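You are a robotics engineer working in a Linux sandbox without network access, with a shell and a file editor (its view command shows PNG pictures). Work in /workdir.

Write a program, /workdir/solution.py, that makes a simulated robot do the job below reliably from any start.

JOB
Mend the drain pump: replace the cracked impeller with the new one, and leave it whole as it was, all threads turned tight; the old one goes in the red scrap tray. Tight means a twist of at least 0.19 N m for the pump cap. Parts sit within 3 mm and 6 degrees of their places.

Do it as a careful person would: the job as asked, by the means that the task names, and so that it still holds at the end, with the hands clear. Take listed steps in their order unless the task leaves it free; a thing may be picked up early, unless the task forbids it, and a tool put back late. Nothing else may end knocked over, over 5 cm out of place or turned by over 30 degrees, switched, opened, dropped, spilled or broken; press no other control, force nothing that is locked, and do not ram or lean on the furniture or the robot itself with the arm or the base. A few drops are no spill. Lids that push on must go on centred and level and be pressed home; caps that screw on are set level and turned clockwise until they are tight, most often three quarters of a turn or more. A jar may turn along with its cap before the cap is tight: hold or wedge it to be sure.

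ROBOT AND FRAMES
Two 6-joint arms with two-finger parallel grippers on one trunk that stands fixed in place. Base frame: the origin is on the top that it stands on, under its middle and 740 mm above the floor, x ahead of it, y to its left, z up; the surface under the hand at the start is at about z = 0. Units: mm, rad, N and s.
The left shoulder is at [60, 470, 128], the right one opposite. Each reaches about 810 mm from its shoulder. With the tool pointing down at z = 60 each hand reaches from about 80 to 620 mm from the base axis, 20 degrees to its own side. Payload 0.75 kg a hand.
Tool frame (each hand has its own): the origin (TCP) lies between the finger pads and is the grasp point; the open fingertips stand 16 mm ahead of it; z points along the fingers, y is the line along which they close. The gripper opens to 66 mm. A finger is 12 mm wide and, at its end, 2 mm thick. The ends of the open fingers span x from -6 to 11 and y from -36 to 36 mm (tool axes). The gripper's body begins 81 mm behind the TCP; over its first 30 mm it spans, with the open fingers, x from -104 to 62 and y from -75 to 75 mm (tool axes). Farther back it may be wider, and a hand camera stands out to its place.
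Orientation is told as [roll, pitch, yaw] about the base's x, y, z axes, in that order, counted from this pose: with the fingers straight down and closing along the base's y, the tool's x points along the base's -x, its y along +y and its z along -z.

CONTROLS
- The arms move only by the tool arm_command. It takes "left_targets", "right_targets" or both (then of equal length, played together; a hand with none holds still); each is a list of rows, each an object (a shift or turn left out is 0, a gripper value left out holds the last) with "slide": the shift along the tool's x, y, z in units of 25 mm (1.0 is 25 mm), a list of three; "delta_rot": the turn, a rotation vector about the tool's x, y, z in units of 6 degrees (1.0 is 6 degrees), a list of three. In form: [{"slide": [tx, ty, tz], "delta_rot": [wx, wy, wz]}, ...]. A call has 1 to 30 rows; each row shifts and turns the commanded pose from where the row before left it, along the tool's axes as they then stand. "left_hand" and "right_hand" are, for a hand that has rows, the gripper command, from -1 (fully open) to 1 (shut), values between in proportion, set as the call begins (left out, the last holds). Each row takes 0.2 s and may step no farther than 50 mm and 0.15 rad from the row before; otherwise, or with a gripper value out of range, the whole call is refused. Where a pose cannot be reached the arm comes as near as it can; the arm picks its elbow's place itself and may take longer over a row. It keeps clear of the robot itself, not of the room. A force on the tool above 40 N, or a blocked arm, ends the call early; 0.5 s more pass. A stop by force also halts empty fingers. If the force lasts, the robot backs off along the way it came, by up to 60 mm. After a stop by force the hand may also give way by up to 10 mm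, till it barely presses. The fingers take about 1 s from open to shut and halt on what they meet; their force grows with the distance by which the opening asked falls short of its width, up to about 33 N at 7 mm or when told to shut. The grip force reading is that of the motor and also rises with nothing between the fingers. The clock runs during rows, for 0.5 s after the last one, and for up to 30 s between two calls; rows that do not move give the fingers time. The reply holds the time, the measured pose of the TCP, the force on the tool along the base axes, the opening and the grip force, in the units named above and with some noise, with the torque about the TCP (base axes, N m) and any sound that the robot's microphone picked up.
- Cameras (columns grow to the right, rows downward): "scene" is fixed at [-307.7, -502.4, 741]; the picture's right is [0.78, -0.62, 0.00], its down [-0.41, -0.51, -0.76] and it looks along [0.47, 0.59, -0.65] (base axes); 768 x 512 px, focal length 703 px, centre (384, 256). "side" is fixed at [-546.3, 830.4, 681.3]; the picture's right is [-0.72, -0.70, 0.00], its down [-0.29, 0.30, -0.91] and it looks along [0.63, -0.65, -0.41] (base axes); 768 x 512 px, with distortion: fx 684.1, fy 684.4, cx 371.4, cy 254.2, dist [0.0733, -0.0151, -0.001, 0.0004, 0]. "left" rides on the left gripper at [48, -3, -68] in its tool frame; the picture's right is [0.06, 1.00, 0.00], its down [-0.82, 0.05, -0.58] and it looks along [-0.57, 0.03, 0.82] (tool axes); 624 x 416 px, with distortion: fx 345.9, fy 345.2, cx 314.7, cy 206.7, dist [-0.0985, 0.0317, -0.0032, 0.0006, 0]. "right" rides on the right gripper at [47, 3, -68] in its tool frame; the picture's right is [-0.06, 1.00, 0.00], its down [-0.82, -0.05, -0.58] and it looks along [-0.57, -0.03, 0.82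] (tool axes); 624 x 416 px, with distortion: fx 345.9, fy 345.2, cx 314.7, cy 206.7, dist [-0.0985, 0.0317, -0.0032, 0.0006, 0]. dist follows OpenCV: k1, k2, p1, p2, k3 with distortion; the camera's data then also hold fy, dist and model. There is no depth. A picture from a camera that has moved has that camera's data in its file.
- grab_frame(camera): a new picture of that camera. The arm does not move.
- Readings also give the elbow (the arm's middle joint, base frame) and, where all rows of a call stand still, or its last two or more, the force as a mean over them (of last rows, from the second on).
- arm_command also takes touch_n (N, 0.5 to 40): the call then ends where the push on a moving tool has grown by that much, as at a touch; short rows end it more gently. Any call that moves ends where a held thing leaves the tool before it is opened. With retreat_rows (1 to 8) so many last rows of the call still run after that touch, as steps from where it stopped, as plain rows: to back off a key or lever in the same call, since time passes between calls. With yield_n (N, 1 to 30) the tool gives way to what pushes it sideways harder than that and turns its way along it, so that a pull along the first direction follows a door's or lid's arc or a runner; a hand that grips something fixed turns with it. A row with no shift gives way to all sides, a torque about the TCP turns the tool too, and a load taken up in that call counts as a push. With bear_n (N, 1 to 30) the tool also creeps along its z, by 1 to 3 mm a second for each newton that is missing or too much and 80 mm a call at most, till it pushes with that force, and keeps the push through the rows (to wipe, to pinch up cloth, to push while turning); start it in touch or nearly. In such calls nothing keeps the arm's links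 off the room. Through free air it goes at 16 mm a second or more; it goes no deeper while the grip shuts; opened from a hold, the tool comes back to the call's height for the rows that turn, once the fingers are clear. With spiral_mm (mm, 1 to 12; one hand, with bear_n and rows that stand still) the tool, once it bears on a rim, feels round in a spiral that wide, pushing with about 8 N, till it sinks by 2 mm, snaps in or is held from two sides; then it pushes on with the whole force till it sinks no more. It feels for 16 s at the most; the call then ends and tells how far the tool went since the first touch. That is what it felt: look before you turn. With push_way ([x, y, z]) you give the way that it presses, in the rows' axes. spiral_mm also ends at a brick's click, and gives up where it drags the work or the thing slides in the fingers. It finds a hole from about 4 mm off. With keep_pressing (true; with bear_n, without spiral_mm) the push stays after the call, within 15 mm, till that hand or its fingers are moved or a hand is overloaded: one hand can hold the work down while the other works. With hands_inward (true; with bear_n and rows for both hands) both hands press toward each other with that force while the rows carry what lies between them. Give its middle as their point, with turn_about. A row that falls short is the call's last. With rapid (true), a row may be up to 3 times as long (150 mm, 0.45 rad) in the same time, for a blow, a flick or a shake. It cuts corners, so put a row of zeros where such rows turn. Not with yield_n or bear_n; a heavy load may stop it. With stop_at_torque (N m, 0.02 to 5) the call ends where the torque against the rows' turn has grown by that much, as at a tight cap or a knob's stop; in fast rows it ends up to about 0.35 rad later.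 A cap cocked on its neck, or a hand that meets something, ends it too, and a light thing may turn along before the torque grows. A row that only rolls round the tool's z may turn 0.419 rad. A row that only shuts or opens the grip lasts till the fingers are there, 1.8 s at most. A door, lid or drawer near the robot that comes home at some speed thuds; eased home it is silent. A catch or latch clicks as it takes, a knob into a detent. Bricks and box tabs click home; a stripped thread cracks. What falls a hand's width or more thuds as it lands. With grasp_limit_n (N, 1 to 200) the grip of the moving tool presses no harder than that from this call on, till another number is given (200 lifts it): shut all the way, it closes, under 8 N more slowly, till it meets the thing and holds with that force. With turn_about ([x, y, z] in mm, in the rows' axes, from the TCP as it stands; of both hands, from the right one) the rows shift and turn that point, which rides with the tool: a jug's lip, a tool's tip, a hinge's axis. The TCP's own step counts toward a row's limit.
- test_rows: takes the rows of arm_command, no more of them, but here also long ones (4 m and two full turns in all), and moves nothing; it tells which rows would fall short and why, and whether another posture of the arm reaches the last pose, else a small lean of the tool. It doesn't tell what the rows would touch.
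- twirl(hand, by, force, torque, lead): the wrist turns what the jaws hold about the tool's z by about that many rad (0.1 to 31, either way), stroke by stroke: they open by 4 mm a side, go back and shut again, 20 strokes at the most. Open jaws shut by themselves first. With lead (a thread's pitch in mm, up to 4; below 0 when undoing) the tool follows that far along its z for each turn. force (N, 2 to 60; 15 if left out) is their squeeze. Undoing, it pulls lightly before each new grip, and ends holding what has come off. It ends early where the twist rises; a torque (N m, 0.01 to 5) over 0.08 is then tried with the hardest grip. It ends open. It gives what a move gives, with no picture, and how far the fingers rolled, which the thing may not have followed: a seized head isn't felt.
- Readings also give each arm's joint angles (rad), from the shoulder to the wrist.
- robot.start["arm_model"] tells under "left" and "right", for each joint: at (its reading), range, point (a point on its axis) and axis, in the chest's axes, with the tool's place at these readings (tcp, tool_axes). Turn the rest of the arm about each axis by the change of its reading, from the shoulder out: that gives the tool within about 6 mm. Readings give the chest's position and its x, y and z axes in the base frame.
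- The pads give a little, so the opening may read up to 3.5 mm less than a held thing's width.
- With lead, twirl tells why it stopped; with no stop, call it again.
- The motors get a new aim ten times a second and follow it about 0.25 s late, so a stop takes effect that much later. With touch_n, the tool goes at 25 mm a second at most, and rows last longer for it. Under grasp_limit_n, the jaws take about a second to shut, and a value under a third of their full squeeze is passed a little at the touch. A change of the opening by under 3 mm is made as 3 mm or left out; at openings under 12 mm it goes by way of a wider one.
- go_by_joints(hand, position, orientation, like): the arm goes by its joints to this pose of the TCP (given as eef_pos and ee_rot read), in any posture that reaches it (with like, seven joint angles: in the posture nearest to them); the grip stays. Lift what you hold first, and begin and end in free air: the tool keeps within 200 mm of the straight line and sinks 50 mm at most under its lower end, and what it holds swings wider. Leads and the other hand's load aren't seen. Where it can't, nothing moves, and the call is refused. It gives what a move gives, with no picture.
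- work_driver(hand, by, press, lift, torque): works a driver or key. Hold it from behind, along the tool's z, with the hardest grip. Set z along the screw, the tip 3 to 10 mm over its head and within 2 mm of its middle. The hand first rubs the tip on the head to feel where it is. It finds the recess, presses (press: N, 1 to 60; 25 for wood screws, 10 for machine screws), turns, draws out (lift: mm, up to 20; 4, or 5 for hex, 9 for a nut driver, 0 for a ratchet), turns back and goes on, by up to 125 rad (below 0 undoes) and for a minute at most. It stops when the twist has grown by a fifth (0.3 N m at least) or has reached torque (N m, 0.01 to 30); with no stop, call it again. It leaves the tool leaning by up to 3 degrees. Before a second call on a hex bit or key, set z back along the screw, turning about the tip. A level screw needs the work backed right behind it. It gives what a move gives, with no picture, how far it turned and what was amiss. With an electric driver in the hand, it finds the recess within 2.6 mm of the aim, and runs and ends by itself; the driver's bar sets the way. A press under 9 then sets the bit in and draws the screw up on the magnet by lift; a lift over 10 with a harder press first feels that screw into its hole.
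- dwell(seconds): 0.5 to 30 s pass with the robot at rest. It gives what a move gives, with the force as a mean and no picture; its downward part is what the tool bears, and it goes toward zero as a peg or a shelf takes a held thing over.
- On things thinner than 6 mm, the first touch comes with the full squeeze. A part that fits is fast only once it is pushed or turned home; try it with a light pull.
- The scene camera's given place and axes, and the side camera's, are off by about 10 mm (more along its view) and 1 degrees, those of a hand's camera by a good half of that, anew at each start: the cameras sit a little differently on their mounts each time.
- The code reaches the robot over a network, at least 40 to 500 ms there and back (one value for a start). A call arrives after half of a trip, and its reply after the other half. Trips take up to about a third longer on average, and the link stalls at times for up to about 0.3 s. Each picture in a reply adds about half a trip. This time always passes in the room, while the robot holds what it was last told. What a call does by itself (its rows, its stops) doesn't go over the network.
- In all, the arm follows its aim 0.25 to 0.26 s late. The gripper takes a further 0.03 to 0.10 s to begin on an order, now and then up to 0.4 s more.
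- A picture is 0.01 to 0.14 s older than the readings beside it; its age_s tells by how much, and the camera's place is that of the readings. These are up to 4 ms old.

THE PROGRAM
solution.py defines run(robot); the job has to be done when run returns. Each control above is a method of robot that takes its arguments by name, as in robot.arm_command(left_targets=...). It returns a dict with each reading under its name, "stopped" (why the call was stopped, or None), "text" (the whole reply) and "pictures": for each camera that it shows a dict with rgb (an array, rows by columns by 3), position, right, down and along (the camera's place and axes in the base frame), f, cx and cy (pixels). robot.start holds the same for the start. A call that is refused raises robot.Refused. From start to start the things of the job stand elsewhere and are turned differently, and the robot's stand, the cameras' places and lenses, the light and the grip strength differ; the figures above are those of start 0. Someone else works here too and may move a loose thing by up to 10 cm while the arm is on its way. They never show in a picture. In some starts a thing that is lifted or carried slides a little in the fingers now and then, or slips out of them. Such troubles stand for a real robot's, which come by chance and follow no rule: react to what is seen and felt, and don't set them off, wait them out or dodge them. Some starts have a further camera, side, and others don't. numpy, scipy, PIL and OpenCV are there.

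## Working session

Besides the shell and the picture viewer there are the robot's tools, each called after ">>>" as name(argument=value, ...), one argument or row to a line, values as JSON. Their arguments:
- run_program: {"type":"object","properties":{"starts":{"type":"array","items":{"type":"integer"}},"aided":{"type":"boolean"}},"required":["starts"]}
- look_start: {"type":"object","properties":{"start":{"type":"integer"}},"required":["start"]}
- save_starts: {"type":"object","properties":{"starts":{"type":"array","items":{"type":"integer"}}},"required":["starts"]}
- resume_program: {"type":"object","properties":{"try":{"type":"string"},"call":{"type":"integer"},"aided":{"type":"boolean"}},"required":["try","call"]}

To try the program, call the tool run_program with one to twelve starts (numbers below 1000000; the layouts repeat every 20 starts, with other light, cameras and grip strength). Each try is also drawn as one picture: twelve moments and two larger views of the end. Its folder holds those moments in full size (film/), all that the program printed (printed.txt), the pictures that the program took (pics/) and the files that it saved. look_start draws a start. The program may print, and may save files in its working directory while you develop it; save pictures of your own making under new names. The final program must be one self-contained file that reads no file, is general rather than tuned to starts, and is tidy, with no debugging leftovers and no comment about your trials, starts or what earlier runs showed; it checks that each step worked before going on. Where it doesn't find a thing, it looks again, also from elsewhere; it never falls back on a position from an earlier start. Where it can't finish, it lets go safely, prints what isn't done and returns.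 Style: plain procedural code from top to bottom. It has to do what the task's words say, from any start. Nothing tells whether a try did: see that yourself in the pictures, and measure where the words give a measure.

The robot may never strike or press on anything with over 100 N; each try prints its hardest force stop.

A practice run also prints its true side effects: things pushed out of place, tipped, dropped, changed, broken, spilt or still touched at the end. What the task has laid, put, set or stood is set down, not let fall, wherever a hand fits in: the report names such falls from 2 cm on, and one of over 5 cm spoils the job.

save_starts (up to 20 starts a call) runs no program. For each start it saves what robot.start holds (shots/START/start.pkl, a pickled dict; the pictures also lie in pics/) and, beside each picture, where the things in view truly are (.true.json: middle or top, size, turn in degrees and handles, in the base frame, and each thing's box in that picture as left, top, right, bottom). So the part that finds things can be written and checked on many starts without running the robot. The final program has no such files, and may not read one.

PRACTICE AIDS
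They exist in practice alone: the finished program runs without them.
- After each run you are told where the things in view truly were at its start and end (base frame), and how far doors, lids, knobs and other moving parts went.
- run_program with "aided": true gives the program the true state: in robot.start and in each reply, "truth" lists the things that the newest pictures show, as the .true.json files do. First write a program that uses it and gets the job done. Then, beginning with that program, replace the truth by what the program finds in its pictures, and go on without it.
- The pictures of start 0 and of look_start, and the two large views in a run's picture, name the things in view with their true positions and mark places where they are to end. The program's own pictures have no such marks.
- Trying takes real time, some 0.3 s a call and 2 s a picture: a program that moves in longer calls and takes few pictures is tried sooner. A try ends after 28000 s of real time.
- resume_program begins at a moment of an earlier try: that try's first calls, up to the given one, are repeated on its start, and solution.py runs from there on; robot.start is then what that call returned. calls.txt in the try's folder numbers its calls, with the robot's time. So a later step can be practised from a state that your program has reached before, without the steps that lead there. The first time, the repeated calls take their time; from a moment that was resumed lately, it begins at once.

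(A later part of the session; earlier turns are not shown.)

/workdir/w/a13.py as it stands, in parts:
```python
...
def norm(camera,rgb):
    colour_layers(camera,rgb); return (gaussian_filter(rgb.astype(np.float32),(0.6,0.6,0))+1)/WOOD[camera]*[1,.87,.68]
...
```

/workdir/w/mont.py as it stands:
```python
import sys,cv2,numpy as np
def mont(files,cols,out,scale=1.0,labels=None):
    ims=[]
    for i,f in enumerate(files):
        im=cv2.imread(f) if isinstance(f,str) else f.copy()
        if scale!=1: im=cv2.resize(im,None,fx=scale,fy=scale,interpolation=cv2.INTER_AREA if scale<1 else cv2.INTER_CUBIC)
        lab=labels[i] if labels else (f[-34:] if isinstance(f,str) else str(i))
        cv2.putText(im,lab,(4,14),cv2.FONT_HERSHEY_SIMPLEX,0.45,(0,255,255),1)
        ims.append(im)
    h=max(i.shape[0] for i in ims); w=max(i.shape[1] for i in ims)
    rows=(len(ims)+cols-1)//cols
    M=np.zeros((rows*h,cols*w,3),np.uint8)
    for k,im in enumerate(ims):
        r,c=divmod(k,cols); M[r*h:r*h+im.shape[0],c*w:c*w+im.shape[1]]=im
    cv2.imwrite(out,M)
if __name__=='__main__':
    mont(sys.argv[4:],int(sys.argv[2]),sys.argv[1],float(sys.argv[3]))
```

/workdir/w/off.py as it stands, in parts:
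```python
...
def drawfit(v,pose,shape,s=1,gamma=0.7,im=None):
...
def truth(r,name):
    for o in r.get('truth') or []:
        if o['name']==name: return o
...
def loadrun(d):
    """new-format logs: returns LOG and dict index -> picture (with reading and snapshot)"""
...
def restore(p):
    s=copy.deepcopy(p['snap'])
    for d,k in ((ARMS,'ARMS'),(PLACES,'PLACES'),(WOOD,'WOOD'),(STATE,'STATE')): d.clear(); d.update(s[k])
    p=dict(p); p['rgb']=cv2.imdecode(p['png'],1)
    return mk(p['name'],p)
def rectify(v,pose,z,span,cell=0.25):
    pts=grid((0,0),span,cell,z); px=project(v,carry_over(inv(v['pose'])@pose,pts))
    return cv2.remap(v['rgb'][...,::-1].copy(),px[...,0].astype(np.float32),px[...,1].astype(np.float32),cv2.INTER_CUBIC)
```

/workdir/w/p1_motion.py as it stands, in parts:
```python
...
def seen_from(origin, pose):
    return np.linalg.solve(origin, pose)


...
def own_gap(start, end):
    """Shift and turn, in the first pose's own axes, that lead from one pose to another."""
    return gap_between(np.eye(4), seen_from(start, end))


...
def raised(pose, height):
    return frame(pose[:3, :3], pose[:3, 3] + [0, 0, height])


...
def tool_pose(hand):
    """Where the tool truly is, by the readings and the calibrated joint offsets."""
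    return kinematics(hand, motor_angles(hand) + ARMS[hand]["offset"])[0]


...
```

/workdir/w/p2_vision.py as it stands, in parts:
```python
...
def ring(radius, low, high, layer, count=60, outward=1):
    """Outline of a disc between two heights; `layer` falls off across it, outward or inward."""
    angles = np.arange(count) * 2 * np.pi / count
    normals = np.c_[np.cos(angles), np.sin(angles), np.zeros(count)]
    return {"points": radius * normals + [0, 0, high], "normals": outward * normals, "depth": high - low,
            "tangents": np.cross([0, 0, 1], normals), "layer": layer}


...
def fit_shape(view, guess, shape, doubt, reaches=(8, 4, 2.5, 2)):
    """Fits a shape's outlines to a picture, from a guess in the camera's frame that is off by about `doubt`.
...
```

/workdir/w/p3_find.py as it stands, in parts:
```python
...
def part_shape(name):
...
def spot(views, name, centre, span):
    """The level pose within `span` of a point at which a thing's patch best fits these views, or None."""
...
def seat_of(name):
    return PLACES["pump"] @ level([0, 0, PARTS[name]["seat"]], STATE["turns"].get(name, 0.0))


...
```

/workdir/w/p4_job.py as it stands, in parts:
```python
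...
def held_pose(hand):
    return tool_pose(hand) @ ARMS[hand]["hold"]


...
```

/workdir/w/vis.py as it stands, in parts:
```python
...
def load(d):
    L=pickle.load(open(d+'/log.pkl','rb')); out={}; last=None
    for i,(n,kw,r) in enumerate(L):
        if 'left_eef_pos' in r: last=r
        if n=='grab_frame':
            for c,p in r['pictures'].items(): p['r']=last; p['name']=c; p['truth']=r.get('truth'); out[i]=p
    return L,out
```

```bash
cd /workdir; cat runs/016_start0/printed.txt | cut -c1-200 | head -80; cat w/x2.py; cat runs/017_start0/printed.txt | cut -c1-200 | head -70
```

```text
[270 t=398] > put_in['strainer', 10]
  [272 t=400] move['left'] err [-0.68  0.38 -1.03  0.11 -0.46 -0.07]
  [273 t=401] move['left']{'step': 30, 'within': None} err [ 2.22  0.61  1.44  0.03  0.54 -0.07]
  [274 t=401] find_pump['left'] (260.5 44.1 0.0 | 114.9 tilt 0.0) true(255 39 0 | -66 tilt 0) off=[-0.05 -0.01  0.25 -2.03 -0.13 -1.63]
  [276 t=404] move['left']{'step': 30, 'within': None} err [-1.69 -0.18  1.18  0.26  0.65  0.11]
  [278 t=406] move['left']{'step': 30, 'within': None} err [-1.29 -0.58 -2.06  0.16 -0.34 -0.34]
  [279 t=406] colour_share['strainer'] 0.53
  [279 t=406] find_outside['left', 'strainer'] (97.2 162.0 1.1 | 7.3 tilt 0.0)true(93 160 0 | -83 tilt 0)
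  [279 t=406] > pick_up['left', 'strainer']
    [282 t=410] move['left']{'step': 30, 'within': 1.5} err [ 0.03 -0.83 -0.24  0.27 -0.03  0.19]
    [283 t=412] lower['left'] err [ 3.42  1.37  2.98  0.19  0.77 -0.36]
    [284 t=413] move['left']{'within': 1.0} err [ 0.81  0.07 -0.11 -0.36 -0.02  0.05]
    [285 t=414] take_hold['left', 'strainer', 0.0] tool(97.5 159.7 24.2 | -82.6 tilt 0.4) F=[-0.4, -1.3, 4.9] T=[-0.09, 0.08, 0.01] op=12.4 tcp in part [ 0.15 -2.31 23.09] tilt [ 0.14 -0.36]
    [286 t=418] move['left']{'step': 10} err [-4.01  0.09 -2.92  0.07 -0.19  0.16]
    [287 t=418] measure_hold['left'] tcp in part [-0.03 -2.61 22.51] tilt [-0.32 -0.47] held(96.8 166.5 139.6 | 7.5 tilt 0.7)true(92 163 138 | -83 tilt 0)
  [288 t=421] move['left']{'step': 30} err [ 0.49  1.75 -0.94 -0.31 -0.44  0.28]
  [289 t=422] move['left']{'step': 30, 'within': 2.0} err [ 1.73  0.87  0.16 -0.19  0.32 -0.46]
  [290 t=422] measure_hold['left'] tcp in part [ 0.18 -2.85 22.7 ] tilt [ 0.02 -0.54] held(260.3 42.0 122.0 | 24.9 tilt 0.7)true(256 37 120 | -66 tilt 1)
  [291 t=423] lower['left'] err [ 0.29 -1.09  1.84  0.03  0.12  0.32]
  [292 t=424] move['left']{'within': 0.8} err [-0.15 -0.21 -1.36  0.08 -0.03 -0.49]
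  [293 t=425] move['left'] err [ 0.3   0.25  0.29  0.02 -0.1   0.48]
  [294 t=426] move['left'] err [ 1.16  0.76 -0.33 -0.15 -0.02 -0.4 ]
  [295 t=427] move['left'] err [-0.35 -0.03 -0.26  0.14  0.12  0.25]
  [296 t=428] move['left'] err [-0.36 -0.01  1.59  0.02  0.09 -0.44]
  [297 t=429] move['left'] err [-0.44 -0.1  -3.49  0.05 -0.5   0.54]
  [298 t=430] move['left'] err [ 0.38  0.7  -0.36 -0.16  0.09 -0.6 ]
  [299 t=431] move['left'] err [-0.53 -0.16  1.54  0.12  0.12  0.3 ]
  [300 t=432] move['left'] err [-0.72 -0.02  0.4   0.06 -0.13 -0.32]
  [301 t=434] move['left'] err [-0.66 -0.21  0.18 -0.07 -0.39  0.31]
  [301 t=434] ease_down['left'] left 1.8 tool(261.8 42.3 112.4 | -64.3 tilt 0.7) F=[-3.0, 5.3, 1.6] T=[0.2, 0.06, -0.05] op=12.4 held(260.3 44.9 89.8 | 25.7 tilt 0.4)
  [302 t=436] press['left', 10] tool(261.5 40.7 112.0 | -64.1 tilt 0.6) F=[-2.3, 2.8, 10.7] T=[0.3, -0.01, -0.03] op=12.4 held(260.1 43.1 89.3 | 25.8 tilt 0.3)
  [304 t=439] move['left']{'step': 10} err [-1.84  0.67 -3.71  0.23 -0.71  0.02]
  [306 t=442] move['left']{'step': 30, 'within': None} err [ 1.18  0.23 -0.35 -0.1   0.07 -0.13]
  [307 t=442] find_pump['left'] (260.4 44.3 0.0 | 115.0 tilt 0.0) true(255 39 0 | -66 tilt 0) off=[-0.05 -0.02  0.24 -2.03 -0.12 -1.63]
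  [308 t=444] move['left']{'step': 30} err [-1.54 -1.19 -0.85  0.02 -0.16  0.09]
  [309 t=445] move['left']{'step': 30, 'within': None} err [ 2.09 -0.43  3.02 -0.08  0.6   0.16]
  [310 t=445] colour_share['strainer'] 0.71
  [310 t=445] find_in_pump['left', 'strainer'] (260.4 44.3 88.0 | 116.5 tilt 0.0)true(256 39 88 | -64 tilt 0)
[310 t=445] > put_cap_on[]
  [312 t=447] move['left'] err [-0.89 -0.14 -1.55  0.11 -0.52 -0.14]
  [313 t=448] move['left']{'step': 30, 'within': None} err [ 1.44 -0.06  2.71 -0.08  0.47 -0.01]
  [314 t=448] find_pump['left'] (260.6 44.1 0.0 | 114.9 tilt 0.0) true(255 39 0 | -66 tilt 0) off=[-0.05 -0.02  0.23 -2.04 -0.11 -1.63]
  [316 t=451] move['left']{'step': 30, 'within': None} err [ 0.65 -2.02  1.63  0.03  0.46  0.03]
  [318 t=453] move['left']{'step': 30, 'within': None} err [-0.31  0.97  0.38 -0.   -0.32 -0.02]
  [319 t=453] colour_share['cap'] 0.94
  [319 t=453] find_outside['left', 'cap'] (201.9 172.8 0.1 | 116.2 tilt 0.0)true(198 169 0 | 115 tilt 0)
  [319 t=453] > pick_up['left', 'cap', np.float64(0.012310648054448592)]
    [322 t=457] move['left']{'step': 30, 'within': 1.5} err [-0.86  0.45 -0.71 -0.01 -0.02 -0.09]
    [323 t=459] lower['left'] err [3.35 0.21 0.55 0.02 0.15 0.06]
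    [324 t=460] move['left']{'within': 1.0} err [-0.23  0.71  0.75 -0.09  0.38  0.05]
    [325 t=461] take_hold['left', 'cap', np.float64(0.012310648054448592)] tool(201.4 172.9 37.3 | -63.8 tilt 0.4) F=[0.6, -3.1, 0.4] T=[-0.12, -0.06, 0.03] op=13.0 tcp in part [ 0.33 -0.06 37.24] til
    [326 t=465] move['left']{'step': 10} err [-1.4  -0.03 -3.91  0.18 -0.83 -0.11]
    [327 t=465] measure_hold['left'] tcp in part [ 0.7   0.13 37.2 ] tilt [-0.53  0.02] held(200.9 174.5 123.9 | 116.1 tilt 1.4)true(197 170 123 | 115 tilt 1)
  [328 t=469] move['left']{'step': 30, 'within': 2.0} err [ 1.06 -0.24  0.21  0.23 -0.23  0.16]
  [329 t=469] measure_hold['left'] tcp in part [ 0.82  0.08 36.98] tilt [-0.63  0.  ] held(261.3 44.8 122.4 | -157.2 tilt 0.4)true(257 40 121 | -158 tilt 0)
  [330 t=470] lower['left'] err [ 0.46  1.8   1.66 -0.38 -0.02  0.17]
  [331 t=471] move['left']{'within': 0.8} err [-0.24  0.   -1.4   0.03  0.08 -0.08]
  [332 t=472] move['left'] err [ 0.04 -0.12  0.1   0.03  0.07 -0.21]
  [333 t=473] move['left'] err [-0.23  0.52  0.98  0.03 -0.1  -0.1 ]
  [334 t=474] move['left'] err [-0.64 -0.09  0.31  0.02 -0.1  -0.12]
  [334 t=474] ease_down['left'] left 0.9 tool(259.2 43.6 143.5 | 22.5 tilt 0.5) F=[0.8, -5.2, 11.0] T=[0.29, 0.43, -0.05] op=13.0 held(259.9 43.9 106.5 | -157.5 tilt 0.1)
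  [335 t=476] press['left', 6] tool(259.2 43.6 143.5 | 22.5 tilt 0.7) F=[0.5, -4.4, 9.1] T=[0.27, 0.34, -0.05] op=13.0 held(260.0 43.9 106.5 | -157.5 tilt 0.1)
true(255 39 105 | -158 tilt 0) true(255 39 0 | -66 tilt 0)
[336 t=476] mark capon
[336 t=476] > screw_cap_home[]
  [337 t=480] twist['left', np.float64(-2.478367537831948), 8]{'stop_at_torque': 0.25} False tool(260.4 44.5 142.0 | -118.2 tilt 0.7) F=[0.4, 0.7, 10.7] T=[0.06, 0.34, 0.03] op=13.0
  [342 t=486] find_pump['left'] (260.3 44.3 0.0 | 114.8 tilt 0.0) true(255 39 0 | -66 tilt 0) off=[-0.05 -0.01  0.24 -2.03 -0.11 -1.63]
  [342 t=486] colour_share['cap'] 0.98
  [342 t=486] find_in_pump['left', 'cap'] (260.5 44.4 104.6 | 61.7 tilt 0.0)true(255 39 104 | 61 tilt 0)
  [342 t=486] find_cap['left'] unscrewed 847.7
  [344 t=493] move['left']{'step': 30, 'within': 1.5} err [-0.09 -0.27 -1.92  0.56  0.22  0.06]
  [345 t=495] lower['left'] err [-0.97  1.12  0.21 -0.36 -0.05  0.01]
  [346 t=496] move['left']{'within': 1.0} err [-0.46 -0.07 -0.31  0.06 -0.05 -0.5 ]
  [347 t=497] take_hold['left', 'cap', np.float64(1.239183768915974)] tool(260.4 44.3 140.3 | 61.2 tilt 0.2) F=[2.8, -7.8, 5.2] T=[0.23, 0.02, -0.02] op=13.0 tcp in part [-0.18 -0.11 35.68] tilt [0.11
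  [348 t=500] twist['left', np.float64(-2.478367537831948), 8]{'stop_at_torque': 0.25} False tool(260.2 43.2 139.3 | -79.7 tilt 0.9) F=[1.2, -1.0, 7.2] T=[-0.05, 0.27, 0.02] op=13.0
  [353 t=506] find_pump['left'] (260.6 44.4 0.0 | 115.1 tilt 0.0) true(255 39 0 | -66 tilt 0) off=[-0.05 -0.01  0.25 -2.03 -0.11 -1.63]
  [353 t=506] colour_share['cap'] 0.95
  [353 t=506] find_in_pump['left', 'cap'] (260.8 44.3 103.1 | -79.5 tilt 0.0)true(255 39 103 | -80 tilt 0)
  [353 t=506] find_cap['left'] unscrewed 706.2
  [355 t=509] move['left']{'step': 30, 'within': 1.5} err [-0.35 -0.25 -1.79 -0.19 -0.42 -0.13]
def body():
    h='left'
    take_hold(h,'cap',find_cap(h),0.0)
    def steps(n,deg,force):
        for k in range(n):
            rows=[{"delta_rot":[0,0,-deg/6]},{},{},{}]
            play(h,rows,**({'bear_n':force,'keep_pressing':True} if force else {}))
            r=STATE['reading']; print('  %d yaw %.1f Tz %.2f F %s z %.1f'%(ncall(),np.degrees(yaw_of(tool_pose(h))),r[h+'_ft_torque'][2],r[h+'_wrist_force'],tool_pose(h)[2,3]))
        look('scene'); print(ts('cap'),ts('pump'))
    steps(14,2,8)
    steps(18,-2,8)
    steps(8,-2,8)
    steps(8,-2,8)
    steps(6,-2,15)
    steps(6,-2,25)
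    let_go(h); find_cap(h)
run=resumed('016_start0',412,body)
[415 t=613] find_pump['left'] (260.5 44.6 0.0 | 115.0 tilt 0.0) true(255 39 0 | -66 tilt 0) off=[-0.05  0.01  0.27 -2.03 -0.11 -1.63]
[415 t=613] colour_share['cap'] 0.98
[415 t=613] find_in_pump['left', 'cap'] (260.6 44.4 97.5 | 23.5 tilt 0.0)true(255 39 98 | 23 tilt 0)
[415 t=613] find_cap['left'] unscrewed 89.3
[418 t=620] move['left']{'step': 30, 'within': 1.5} err [ 0.37  0.59  0.15  0.   -0.09  0.03]
[419 t=622] lower['left'] err [ 0.38  1.84  2.66 -0.46  0.02 -0.06]
[420 t=623] move['left']{'within': 1.0} err [ 0.08  0.7  -1.81 -0.22  0.12 -0.15]
[421 t=625] take_hold['left', 'cap', 0.0] tool(260.9 44.1 132.0 | 23.5 tilt 0.2) F=[-0.4, 0.1, 5.3] T=[-0.05, 0.1, -0.01] op=13.0 tcp in part [ 0.12  0.03 34.51] tilt [-0.23 -0.05]
  422 yaw 24.1 Tz -0.26 F [0.1, 1.1, 15.9] z 131.9
  423 yaw 25.0 Tz -0.41 F [-1.6, 4.4, 9.1] z 131.9
  424 yaw 27.2 Tz -0.41 F [-1.4, 5.0, 12.7] z 131.9
  425 yaw 28.7 Tz -0.43 F [0.5, 4.1, 8.6] z 132.0
  426 yaw 31.2 Tz -0.33 F [-1.5, 4.4, 12.8] z 132.0
  427 yaw 33.4 Tz -0.28 F [-2.4, 8.1, 7.8] z 132.0
  428 yaw 35.9 Tz -0.30 F [-2.3, 7.2, 11.0] z 132.0
  429 yaw 37.6 Tz -0.27 F [-1.9, 4.7, 8.4] z 132.0
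  430 yaw 39.9 Tz -0.23 F [-1.4, 3.9, 14.2] z 132.0
  431 yaw 42.1 Tz -0.23 F [-1.4, 4.6, 9.1] z 132.0
  432 yaw 44.3 Tz -0.16 F [-1.1, 3.4, 13.1] z 132.0
  433 yaw 46.3 Tz -0.16 F [-2.1, 5.8, 5.1] z 132.1
  434 yaw 49.0 Tz -0.09 F [-2.0, 6.1, 12.7] z 132.1
  435 yaw 50.9 Tz -0.09 F [-3.2, 6.9, 8.9] z 132.1
true(255 39 98 | 49 tilt 0) true(255 39 0 | -66 tilt 0)
  437 yaw 50.6 Tz 0.04 F [-1.0, 4.5, 9.0] z 132.1
  438 yaw 48.4 Tz 0.09 F [-0.3, 2.0, 13.2] z 132.1
  439 yaw 46.7 Tz 0.03 F [-0.8, 2.2, 13.8] z 132.1
  440 yaw 44.7 Tz 0.12 F [-0.5, 1.6, 12.9] z 132.1
  441 yaw 43.0 Tz 0.15 F [0.0, 1.5, 13.7] z 132.1
  442 yaw 41.2 Tz 0.16 F [-0.9, 2.0, 12.5] z 132.0
  443 yaw 39.0 Tz 0.21 F [-3.8, 7.5, 10.6] z 132.0
  444 yaw 37.1 Tz 0.27 F [-0.8, 2.7, 9.0] z 132.0
  445 yaw 35.5 Tz 0.23 F [-1.0, 1.3, 12.0] z 132.0
  446 yaw 33.6 Tz 0.28 F [-1.2, 2.4, 9.8] z 132.0
  447 yaw 31.6 Tz 0.32 F [-1.0, 2.5, 12.0] z 132.0
  448 yaw 29.7 Tz 0.34 F [-0.2, 0.1, 12.7] z 131.9
  449 yaw 28.1 Tz 0.35 F [-0.3, -0.3, 14.0] z 131.9
  450 yaw 26.1 Tz 0.35 F [-0.9, 0.6, 10.7] z 131.9
  451 yaw 24.0 Tz 0.36 F [-0.5, -0.6, 14.8] z 131.9
  452 yaw 22.1 Tz 0.40 F [-1.8, 3.9, 11.1] z 131.8
  453 yaw 20.3 Tz 0.43 F [-1.5, 2.9, 8.2] z 131.8
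  454 yaw 19.6 Tz 0.56 F [-0.4, 0.0, 13.4] z 131.8
true(255 39 98 | 21 tilt 0) true(255 39 0 | -66 tilt 0)
  456 yaw 18.3 Tz 0.71 F [-1.9, 1.3, 10.0] z 131.8
  457 yaw 16.4 Tz 0.66 F [0.3, -0.4, 9.1] z 131.8
  458 yaw 14.5 Tz 0.72 F [-0.6, -1.8, 12.5] z 131.7
  459 yaw 12.7 Tz 0.76 F [0.2, -2.2, 12.5] z 131.7
  460 yaw 11.2 Tz 0.80 F [-0.3, -1.1, 10.6] z 131.7
  461 yaw 9.4 Tz 0.90 F [-0.3, -2.5, 11.5] z 131.7
  462 yaw 7.9 Tz 0.93 F [0.4, -4.0, 9.4] z 131.5
  463 yaw 6.2 Tz 1.00 F [-0.6, -4.3, 12.6] z 131.5
true(255 39 98 | 21 tilt 0) true(255 39 0 | -66 tilt 0)
  465 yaw 4.6 Tz 1.07 F [0.3, -2.0, 14.0] z 131.5
  466 yaw 3.0 Tz 1.12 F [-1.3, -1.0, 11.0] z 131.5
  467 yaw 1.5 Tz 1.21 F [-1.9, -0.9, 11.9] z 131.5
  468 yaw -0.2 Tz 1.33 F [-2.6, -0.2, 12.5] z 131.4
  469 yaw -1.4 Tz 1.37 F [-4.4, 1.8, 9.0] z 131.4
  470 yaw -3.0 Tz 1.53 F [-4.7, 1.4, 11.3] z 131.4
  471 yaw -4.4 Tz 1.57 F [-2.9, 1.4, 10.5] z 131.4
  472 yaw -5.4 Tz 1.75 F [-4.4, 1.9, 10.7] z 131.4
true(255 39 98 | 20 tilt 0) true(255 39 0 | -66 tilt 0)
      [474] !! ['stops so far: 1', 'stopped in row 4 (left hand): the arm was blocked; the commanded pose is now the measured one']
  474 yaw -4.2 Tz 0.50 F [-2.5, 4.6, -2.6] z 131.4
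      [475] !! ['stops so far: 1']
  475 yaw -4.2 Tz 0.78 F [-2.5, 3.2, 17.2] z 131.1
      [476] !! ['stops so far: 1']
  476 yaw -4.3 Tz 1.00 F [-4.3, 5.1, 17.6] z 131.1
      [477] !! ['stops so far: 1']
  477 yaw -4.5 Tz 1.29 F [-5.7, 5.7, 18.2] z 131.1
      [478] !! ['stops so far: 1']
  478 yaw -4.8 Tz 1.50 F [-4.2, 5.2, 16.7] z 131.1
```

```bash
cd /workdir; python3 - <<'E'
import json,numpy as np,glob
for s in range(20):
    T={}
    for f in glob.glob(f'shots/{s}/pics/*.true.json'):
        d=json.load(open(f))
        for o in d['things']:
            if 'centre' in o: T[o['name']]=o
    P=np.array(T['drain pump']['centre'][:2])
    print(s,' | '.join('%s (%d,%d) %d'%(n[:9],o['centre'][0],o['centre'][1],o['yaw']) for n,o in sorted(T.items()) if n!='pump cap'),'cap',T['pump cap']['yaw'], 'L%.0f R%.0f'%(np.linalg.norm(P-[60,470]),np.linalg.norm(P-[60,-470])), len(glob.glob(f'shots/{s}/pics/*.png')))
E
ls runs/015_start0/pics | head -50
```

```text
0 drain pum (255,39) -66 | green spa (258,325) -108 | new impel (204,296) -108 | pump leaf (509,132) -95 | red scrap (258,-250) -70 cap -66.0 L473 R545 4
1 drain pum (309,20) -109 | green spa (240,312) -77 | new impel (209,259) -77 | pump leaf (530,65) -85 | red scrap (269,-226) -80 cap -109.0 L514 R550 4
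2 drain pum (365,91) -53 | green spa (283,363) -82 | new impel (247,313) -82 | pump leaf (587,83) -89 | red scrap (339,-165) -94 cap -53.0 L486 R639 4
3 drain pum (156,1) -70 | green spa (249,257) -80 | new impel (215,206) -80 | pump leaf (506,64) -81 | red scrap (260,-230) -93 cap -70.0 L479 R481 4
4 drain pum (288,7) -90 | green spa (353,300) -90 | new impel (311,255) -90 | pump leaf (589,125) -90 | red scrap (403,-242) -86 cap -90.0 L516 R529 4
5 drain pum (367,80) -87 | green spa (299,373) -126 | new impel (238,362) -126 | pump leaf (591,150) -93 | red scrap (334,-191) -83 cap -87.0 L496 R630 4
6 drain pum (196,98) -111 | green spa (293,349) -116 | new impel (236,327) -116 | pump leaf (597,106) -90 | red scrap (335,-175) -104 cap -111.0 L396 R584 4
7 drain pum (316,45) -64 | green spa (245,279) -82 | new impel (209,229) -82 | pump leaf (530,-63) -88 | red scrap (311,-183) -86 cap -64.0 L496 R575 4
8 drain pum (284,-7) -116 | green spa (283,242) -88 | new impel (243,195) -88 | pump leaf (551,89) -95 | red scrap (369,-286) -102 cap -116.0 L527 R514 4
9 drain pum (215,-2) -67 | green spa (204,229) -95 | new impel (158,187) -95 | pump leaf (465,-125) -95 | red scrap (232,-235) -85 cap -67.0 L497 R493 4
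10 drain pum (245,39) -122 | green spa (241,296) -92 | new impel (198,253) -92 | pump leaf (524,-64) -86 | red scrap (266,-224) -72 cap -122.0 L469 R542 4
11 drain pum (247,6) -147 | green spa (280,270) -102 | new impel (229,235) -102 | pump leaf (555,-104) -89 | red scrap (306,-264) -76 cap -147.0 L500 R511 4
12 drain pum (359,14) -95 | green spa (268,294) -122 | new impel (209,279) -122 | pump leaf (542,40) -90 | red scrap (314,-234) -90 cap -95.0 L545 R569 4
13 drain pum (302,57) -101 | green spa (330,312) -77 | new impel (299,258) -77 | pump leaf (631,113) -89 | red scrap (340,-225) -74 cap -101.0 L479 R580 4
14 drain pum (211,38) -55 | green spa (234,275) -90 | new impel (192,230) -90 | pump leaf (516,5) -86 | red scrap (300,-208) -90 cap -55.0 L458 R530 4
15 drain pum (391,-13) -100 | green spa (316,277) -102 | new impel (266,242) -102 | pump leaf (600,-71) -90 | red scrap (323,-287) -98 cap -100.0 L586 R564 4
16 drain pum (251,26) -109 | green spa (231,311) -105 | new impel (178,279) -105 | pump leaf (488,115) -88 | red scrap (294,-230) -92 cap -109.0 L483 R532 4
17 drain pum (315,-18) -100 | green spa (295,223) -86 | new impel (256,175) -86 | pump leaf (526,54) -88 | red scrap (362,-294) -81 cap -100.0 L551 R519 4
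18 drain pum (206,-10) -47 | green spa (244,238) -75 | new impel (215,183) -75 | pump leaf (520,-17) -92 | red scrap (265,-279) -85 cap -47.0 L502 R483 4
19 drain pum (190,3) -127 | green spa (302,268) -82 | new impel (266,218) -82 | pump leaf (549,-69) -95 | red scrap (328,-263) -90 cap -127.0 L485 R491 4
000_left.json
000_left.png
000_right.json
000_right.png
000_scene.json
000_scene.png
000_side.json
000_side.png
004_scene.json
004_scene.png
005_scene.json
005_scene.png
006_scene.json
006_scene.png
008_left.json
008_left.png
012_left.json
012_left.png
014_left.json
014_left.png
018_left.json
018_left.png
023_left.json
023_left.png
026_left.json
026_left.png
029_left.json
029_left.png
031_left.json
031_left.png
034_left.json
034_left.png
038_left.json
038_left.png
041_left.json
041_left.png
045_left.json
045_left.png
065_left.json
065_left.png
080_left.json
080_left.png
095_left.json
095_left.png
108_left.json
108_left.png
123_left.json
123_left.png
140_left.json
140_left.png
```

```bash
cd /workdir; python3 - <<'E'
import cv2,numpy as np
a=cv2.imread('shots/9/pics/000_scene.png'); b=cv2.imread('runs/015_start0/pics/006_scene.png')
b=cv2.resize(b[0:290,400:700],None,fx=3.4,fy=3.4,interpolation=cv2.INTER_CUBIC)
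cv2.imwrite('w/m1.png',b)
E
```

```text
(no output)
```

View /workdir/w/m1.png

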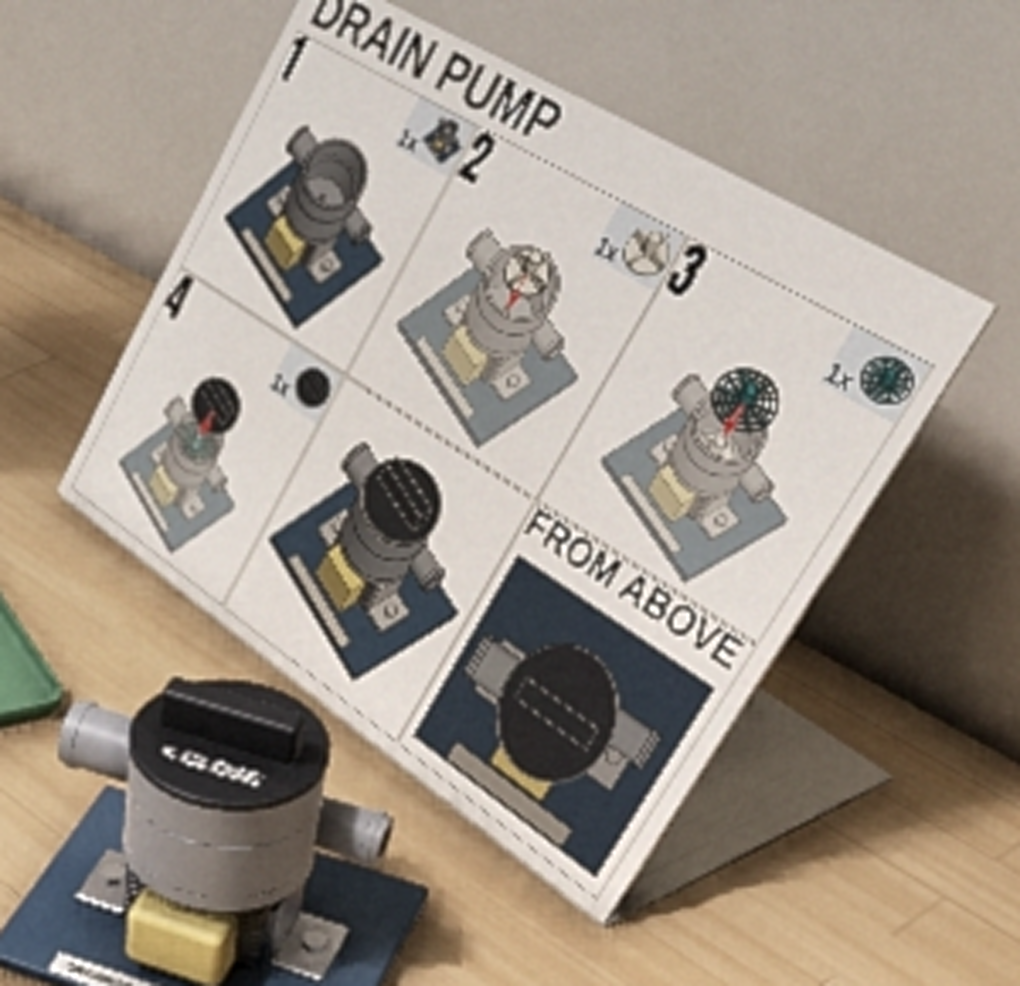

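```bash
cd /workdir; mkdir -p w/old/v1; cp w/p?_*.py w/old/v1/; tail -12 runs/017_start0/printed.txt | cut -c1-200; cat > w/c1.py <<'E'
exec(open('w/off.py').read())
L,P=loadrun('runs/015_start0')
ims=[]
for i in (140,162,270,171+1,259):
    if i not in P: print('no',i); continue
    v=restore(P[i]); ims.append(v['rgb'][...,::-1].copy())
L2,P2=loadrun('runs/016_start0')
print(sorted(P2))
v=restore(P2[40]); ims.append(v['rgb'][...,::-1].copy())
cv2.imwrite('w/m1.png',np.vstack([np.hstack(ims[:3]),np.hstack(ims[3:6])]))
E
python3 w/c1.py; python3 - <<'E'
import pickle
st=pickle.load(open('/workdir/shots/0/start.pkl','rb'))
print(st['arm_model']['left']['range'])
E
```

```text
  486 yaw -7.6 Tz 1.32 F [-6.4, 10.5, 27.3] z 130.4
true(257 39 98 | 19 tilt 0) true(257 39 0 | -68 tilt 0)
      [488] !! ['stops so far: 2']
      [489] !! ['stops so far: 2']
      [490] !! ['stops so far: 2']
      [491] !! ['stops so far: 2']
      [492] !! ['stops so far: 2']
[493 t=719] find_pump['left'] (261.9 44.0 0.0 | 113.3 tilt 0.0) true(257 38 0 | -68 tilt 0) off=[-0.05  0.02  0.27 -2.03 -0.11 -1.63]
[493 t=719] colour_share['cap'] 0.98
[493 t=719] find_in_pump['left', 'cap'] (262.0 43.8 97.6 | 19.6 tilt 0.0)true(257 38 98 | 19 tilt 0)
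[493 t=719] find_cap['left'] unscrewed 87.0
[493 t=719] mark end
[4, 7, 9, 17, 20, 37, 40, 44, 47, 49, 57, 59, 66, 72, 83, 94, 105, 117, 129, 142]
[[-3.05433, 3.05433], [-1.81514, 1.22173], [0.0, 0.0], [0.03491, 3.10669], [-3.05433, 3.05433], [-1.8326, 2.19911], [-3.05433, 3.05433]]
```

View /workdir/w/m1.png

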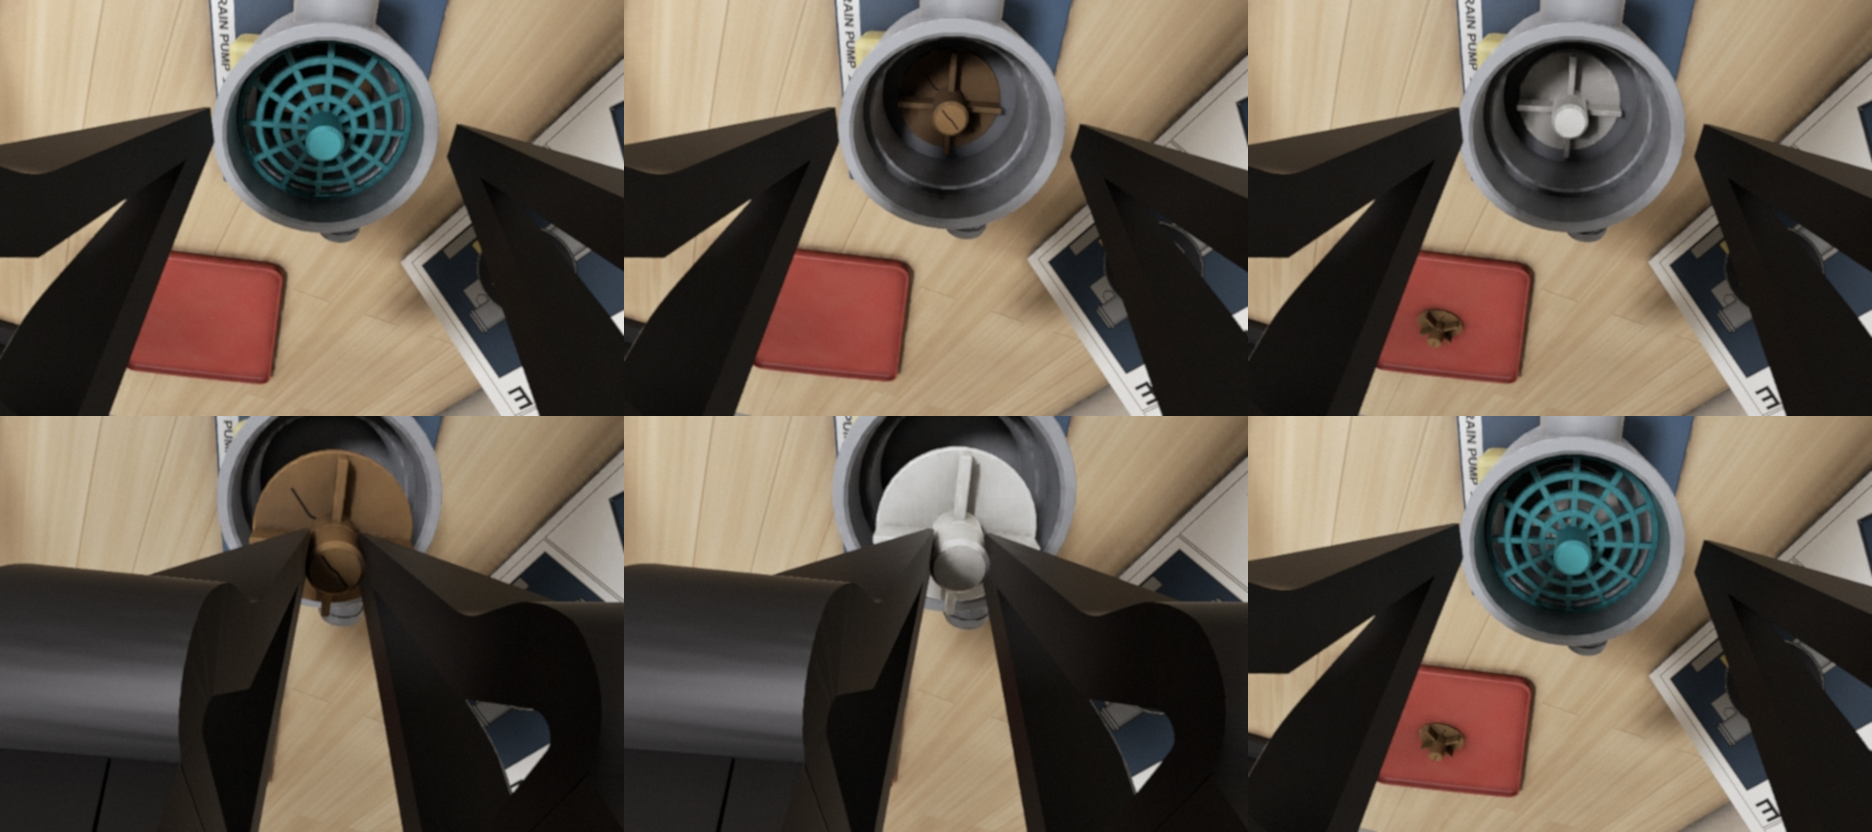

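```bash
cd /workdir; cat > w/c2.py <<'E'
exec(open('w/off.py').read())
L,P=loadrun('runs/015_start0')
L2,P2=loadrun('runs/016_start0')
ims=[]
for p,n in ((P[140],'strainer'),(P[162],'cracked impeller'),(P[270],'new impeller'),(P2[40],'strainer')):
    v=restore(p)
    for dz in (0,4,8):
        g=raised(seat_of(n),dz)
        seen,info,c=fit_shape(v,seen_from(v['pose'],g),part_shape(n),[1,1,5,0.02,0.02,0.001],(12,6,3,2))
        print(n,dz,own_gap(seat_of(n),v['pose']@seen)*D,c.tolist())
    ims.append(drawfit(v,seen,part_shape(n),3)[0:750,600:1400])
cv2.imwrite('w/m1.png',np.vstack([np.hstack(ims[:2]),np.hstack(ims[2:])]))
E
python3 w/c2.py
```

```text
strainer 0 [-0.31  0.39  1.12  0.17 -0.02 -0.  ] [[33, 60]]
strainer 4 [-0.22  0.44  1.32  0.14 -0.08  0.  ] [[32, 60]]
strainer 8 [-0.1   0.53  1.61  0.13 -0.12  0.  ] [[32, 60]]
cracked impeller 0 [-0.18  0.46 -0.26 -0.03 -0.12 -0.  ] [[18, 60], [38, 60]]
cracked impeller 4 [-0.02  0.49  0.09 -0.04 -0.17 -0.  ] [[18, 60], [37, 60]]
cracked impeller 8 [ 0.22  0.51  0.62 -0.04 -0.18 -0.  ] [[19, 60], [37, 60]]
new impeller 0 [-0.79  1.03 -0.51  0.06 -0.12  0.  ] [[52, 60], [0, 60]]
new impeller 4 [-0.72  1.05 -0.28  0.06 -0.17  0.  ] [[52, 60], [0, 60]]
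new impeller 8 [-0.59  1.04  0.04  0.07 -0.23  0.  ] [[52, 60], [0, 60]]
strainer 0 [-0.54  0.18  1.68  0.14 -0.01 -0.  ] [[35, 60]]
strainer 4 [-0.45  0.2   1.84  0.14 -0.04  0.  ] [[35, 60]]
strainer 8 [-0.43  0.21  1.93  0.18 -0.12  0.  ] [[35, 60]]
```

View /workdir/w/m1.png

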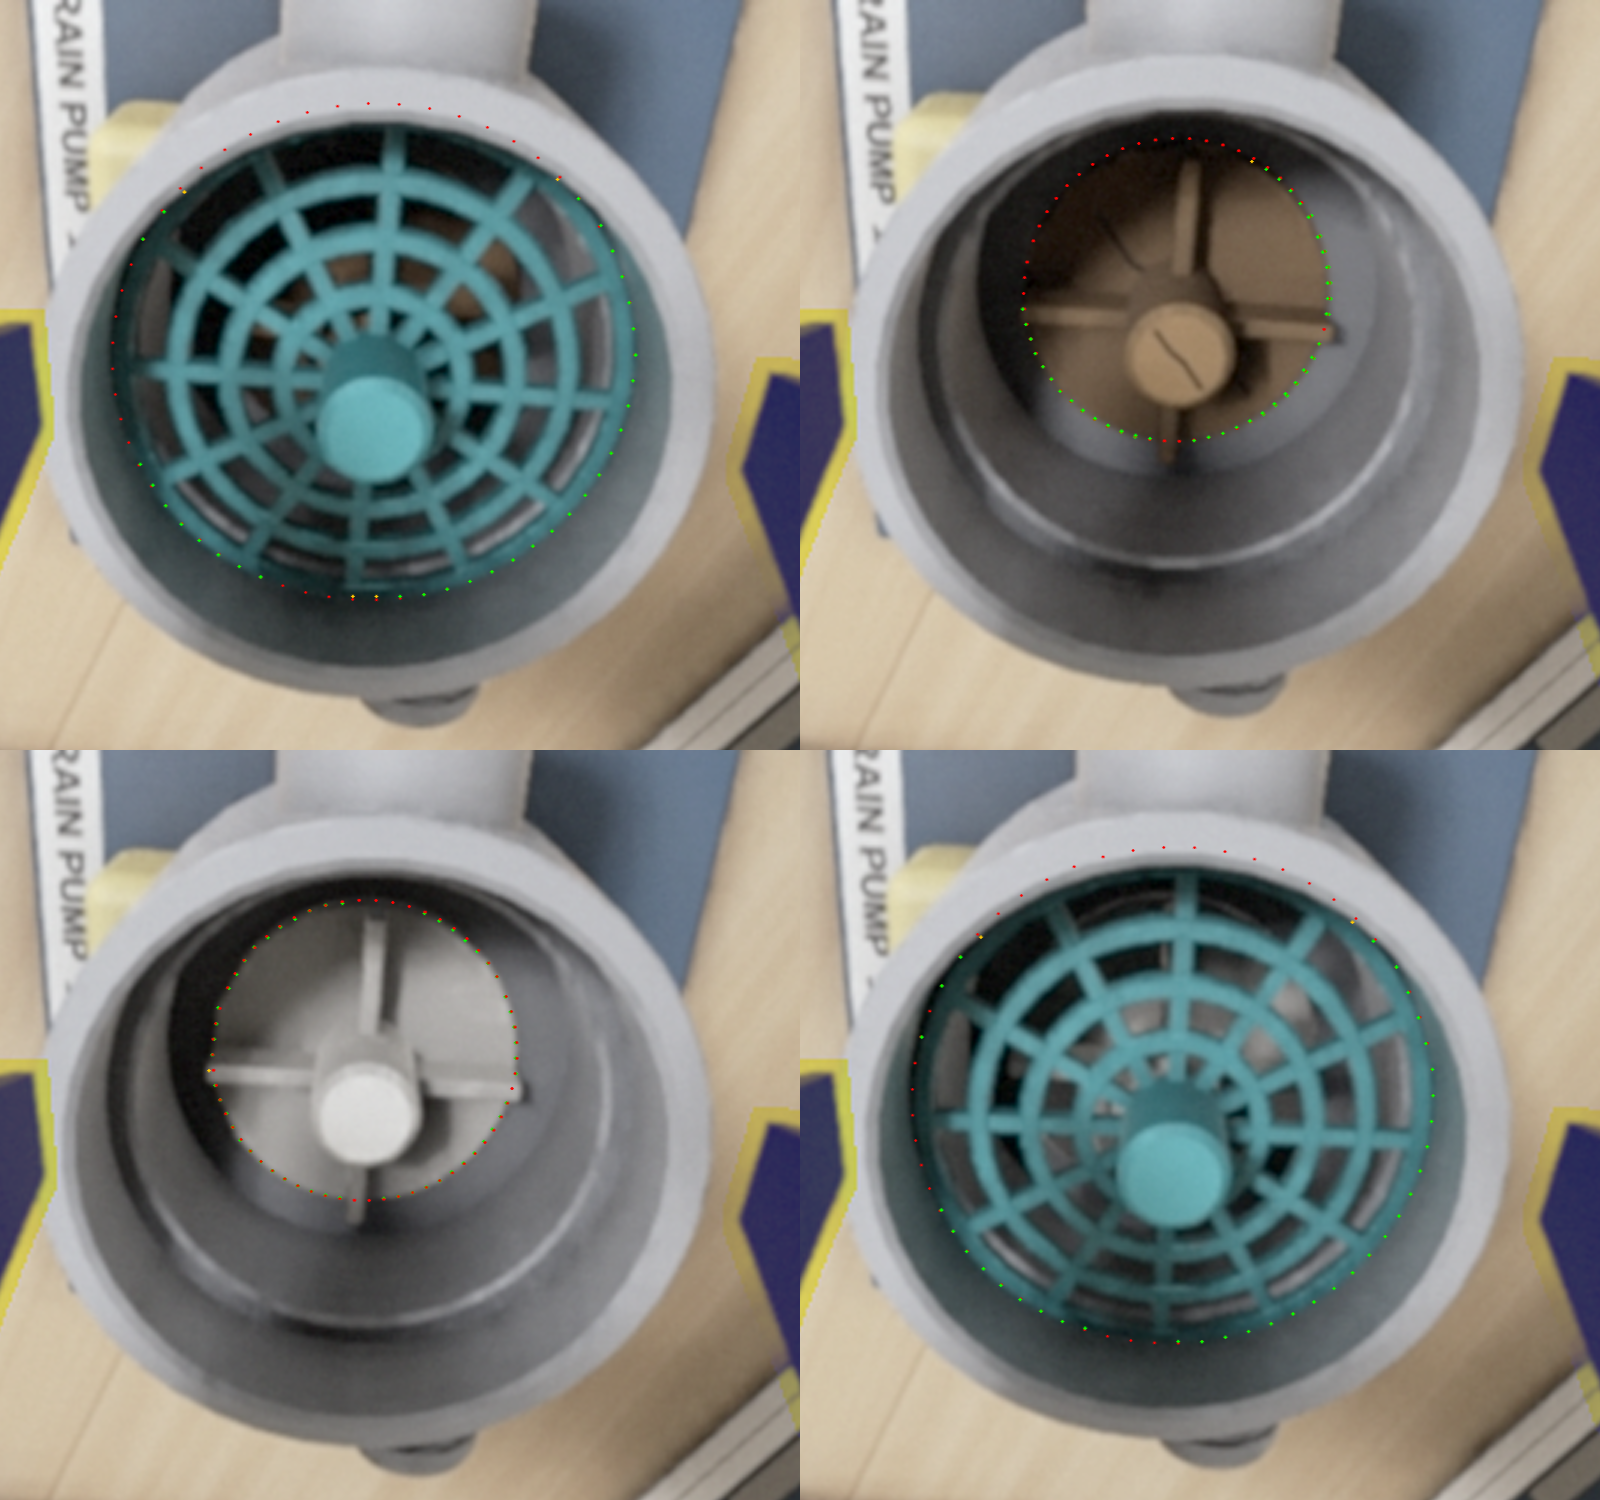

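```bash
cd /workdir; cat > w/c3.py <<'E'
exec(open('w/off.py').read())
L,P=loadrun('runs/015_start0')
L2,P2=loadrun('runs/016_start0')
print(sorted(P))
def item(p,n,g=None):
    v=restore(p)
    if g=='seat': g=seat_of(n)
    elif g=='held': g=held_pose(p['name'])
    else: g=spot([v],n,tool_pose(p['name'])[:3,3],140)
    seen,info,c=fit_shape(v,seen_from(v['pose'],g),part_shape(n),[3,3,3,0.005,0.005,0.001],(12,6,3,2))
    return v,seen
S=[item(P[140],'strainer','seat'),item(P2[40],'strainer','seat'),item(P[148],'strainer','held'),item(P2[7],'strainer'),item(P2[9],'strainer'),item(P2[17],'strainer','held'),item(P2[20],'strainer','held')]
def mks(x):
    o=[ring(35.0,0,x[0],'cool'),ring(x[1],x[2],x[2],'light')]
    for k in range(3): o+=[ring(x[3+2*k],0,x[0],'cool'),ring(x[4+2*k],x[0],x[0],'cool',outward=-1)]
    return {'outlines':o,'bodies':[]}
v,g=S[4]
pose=v['pose']@g
cv2.imwrite('w/m2.png',np.hstack([rectify(v,pose,2.5,45,0.15),rectify(v,pose,22,45,0.15)]))
pickle.dump([(None,g) for v,g in S],open('/tmp/S.pkl','wb'))
print(truth(P2[9],'coin strainer'))
E
python3 w/c3.py
```

```text
[3, 4, 5, 7, 10, 12, 15, 19, 22, 24, 26, 29, 32, 35, 38, 54, 66, 78, 89, 101, 116, 125, 134, 137, 140, 148, 156, 159, 162, 172, 181, 184, 187, 191, 194, 196, 198, 201, 203, 211, 220, 222, 224, 226, 227, 229, 231, 233, 235, 237, 239, 243, 246, 248, 256, 259, 267, 270, 274, 277, 279, 287, 290]
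{'name': 'coin strainer', 'centre': [93.0, 160.0, 9.0], 'size': [70.0, 70.0, 18.0], 'yaw': -83.0, 'tilt': 0, 'foot_top_z': [0.0, 19.0]}
```

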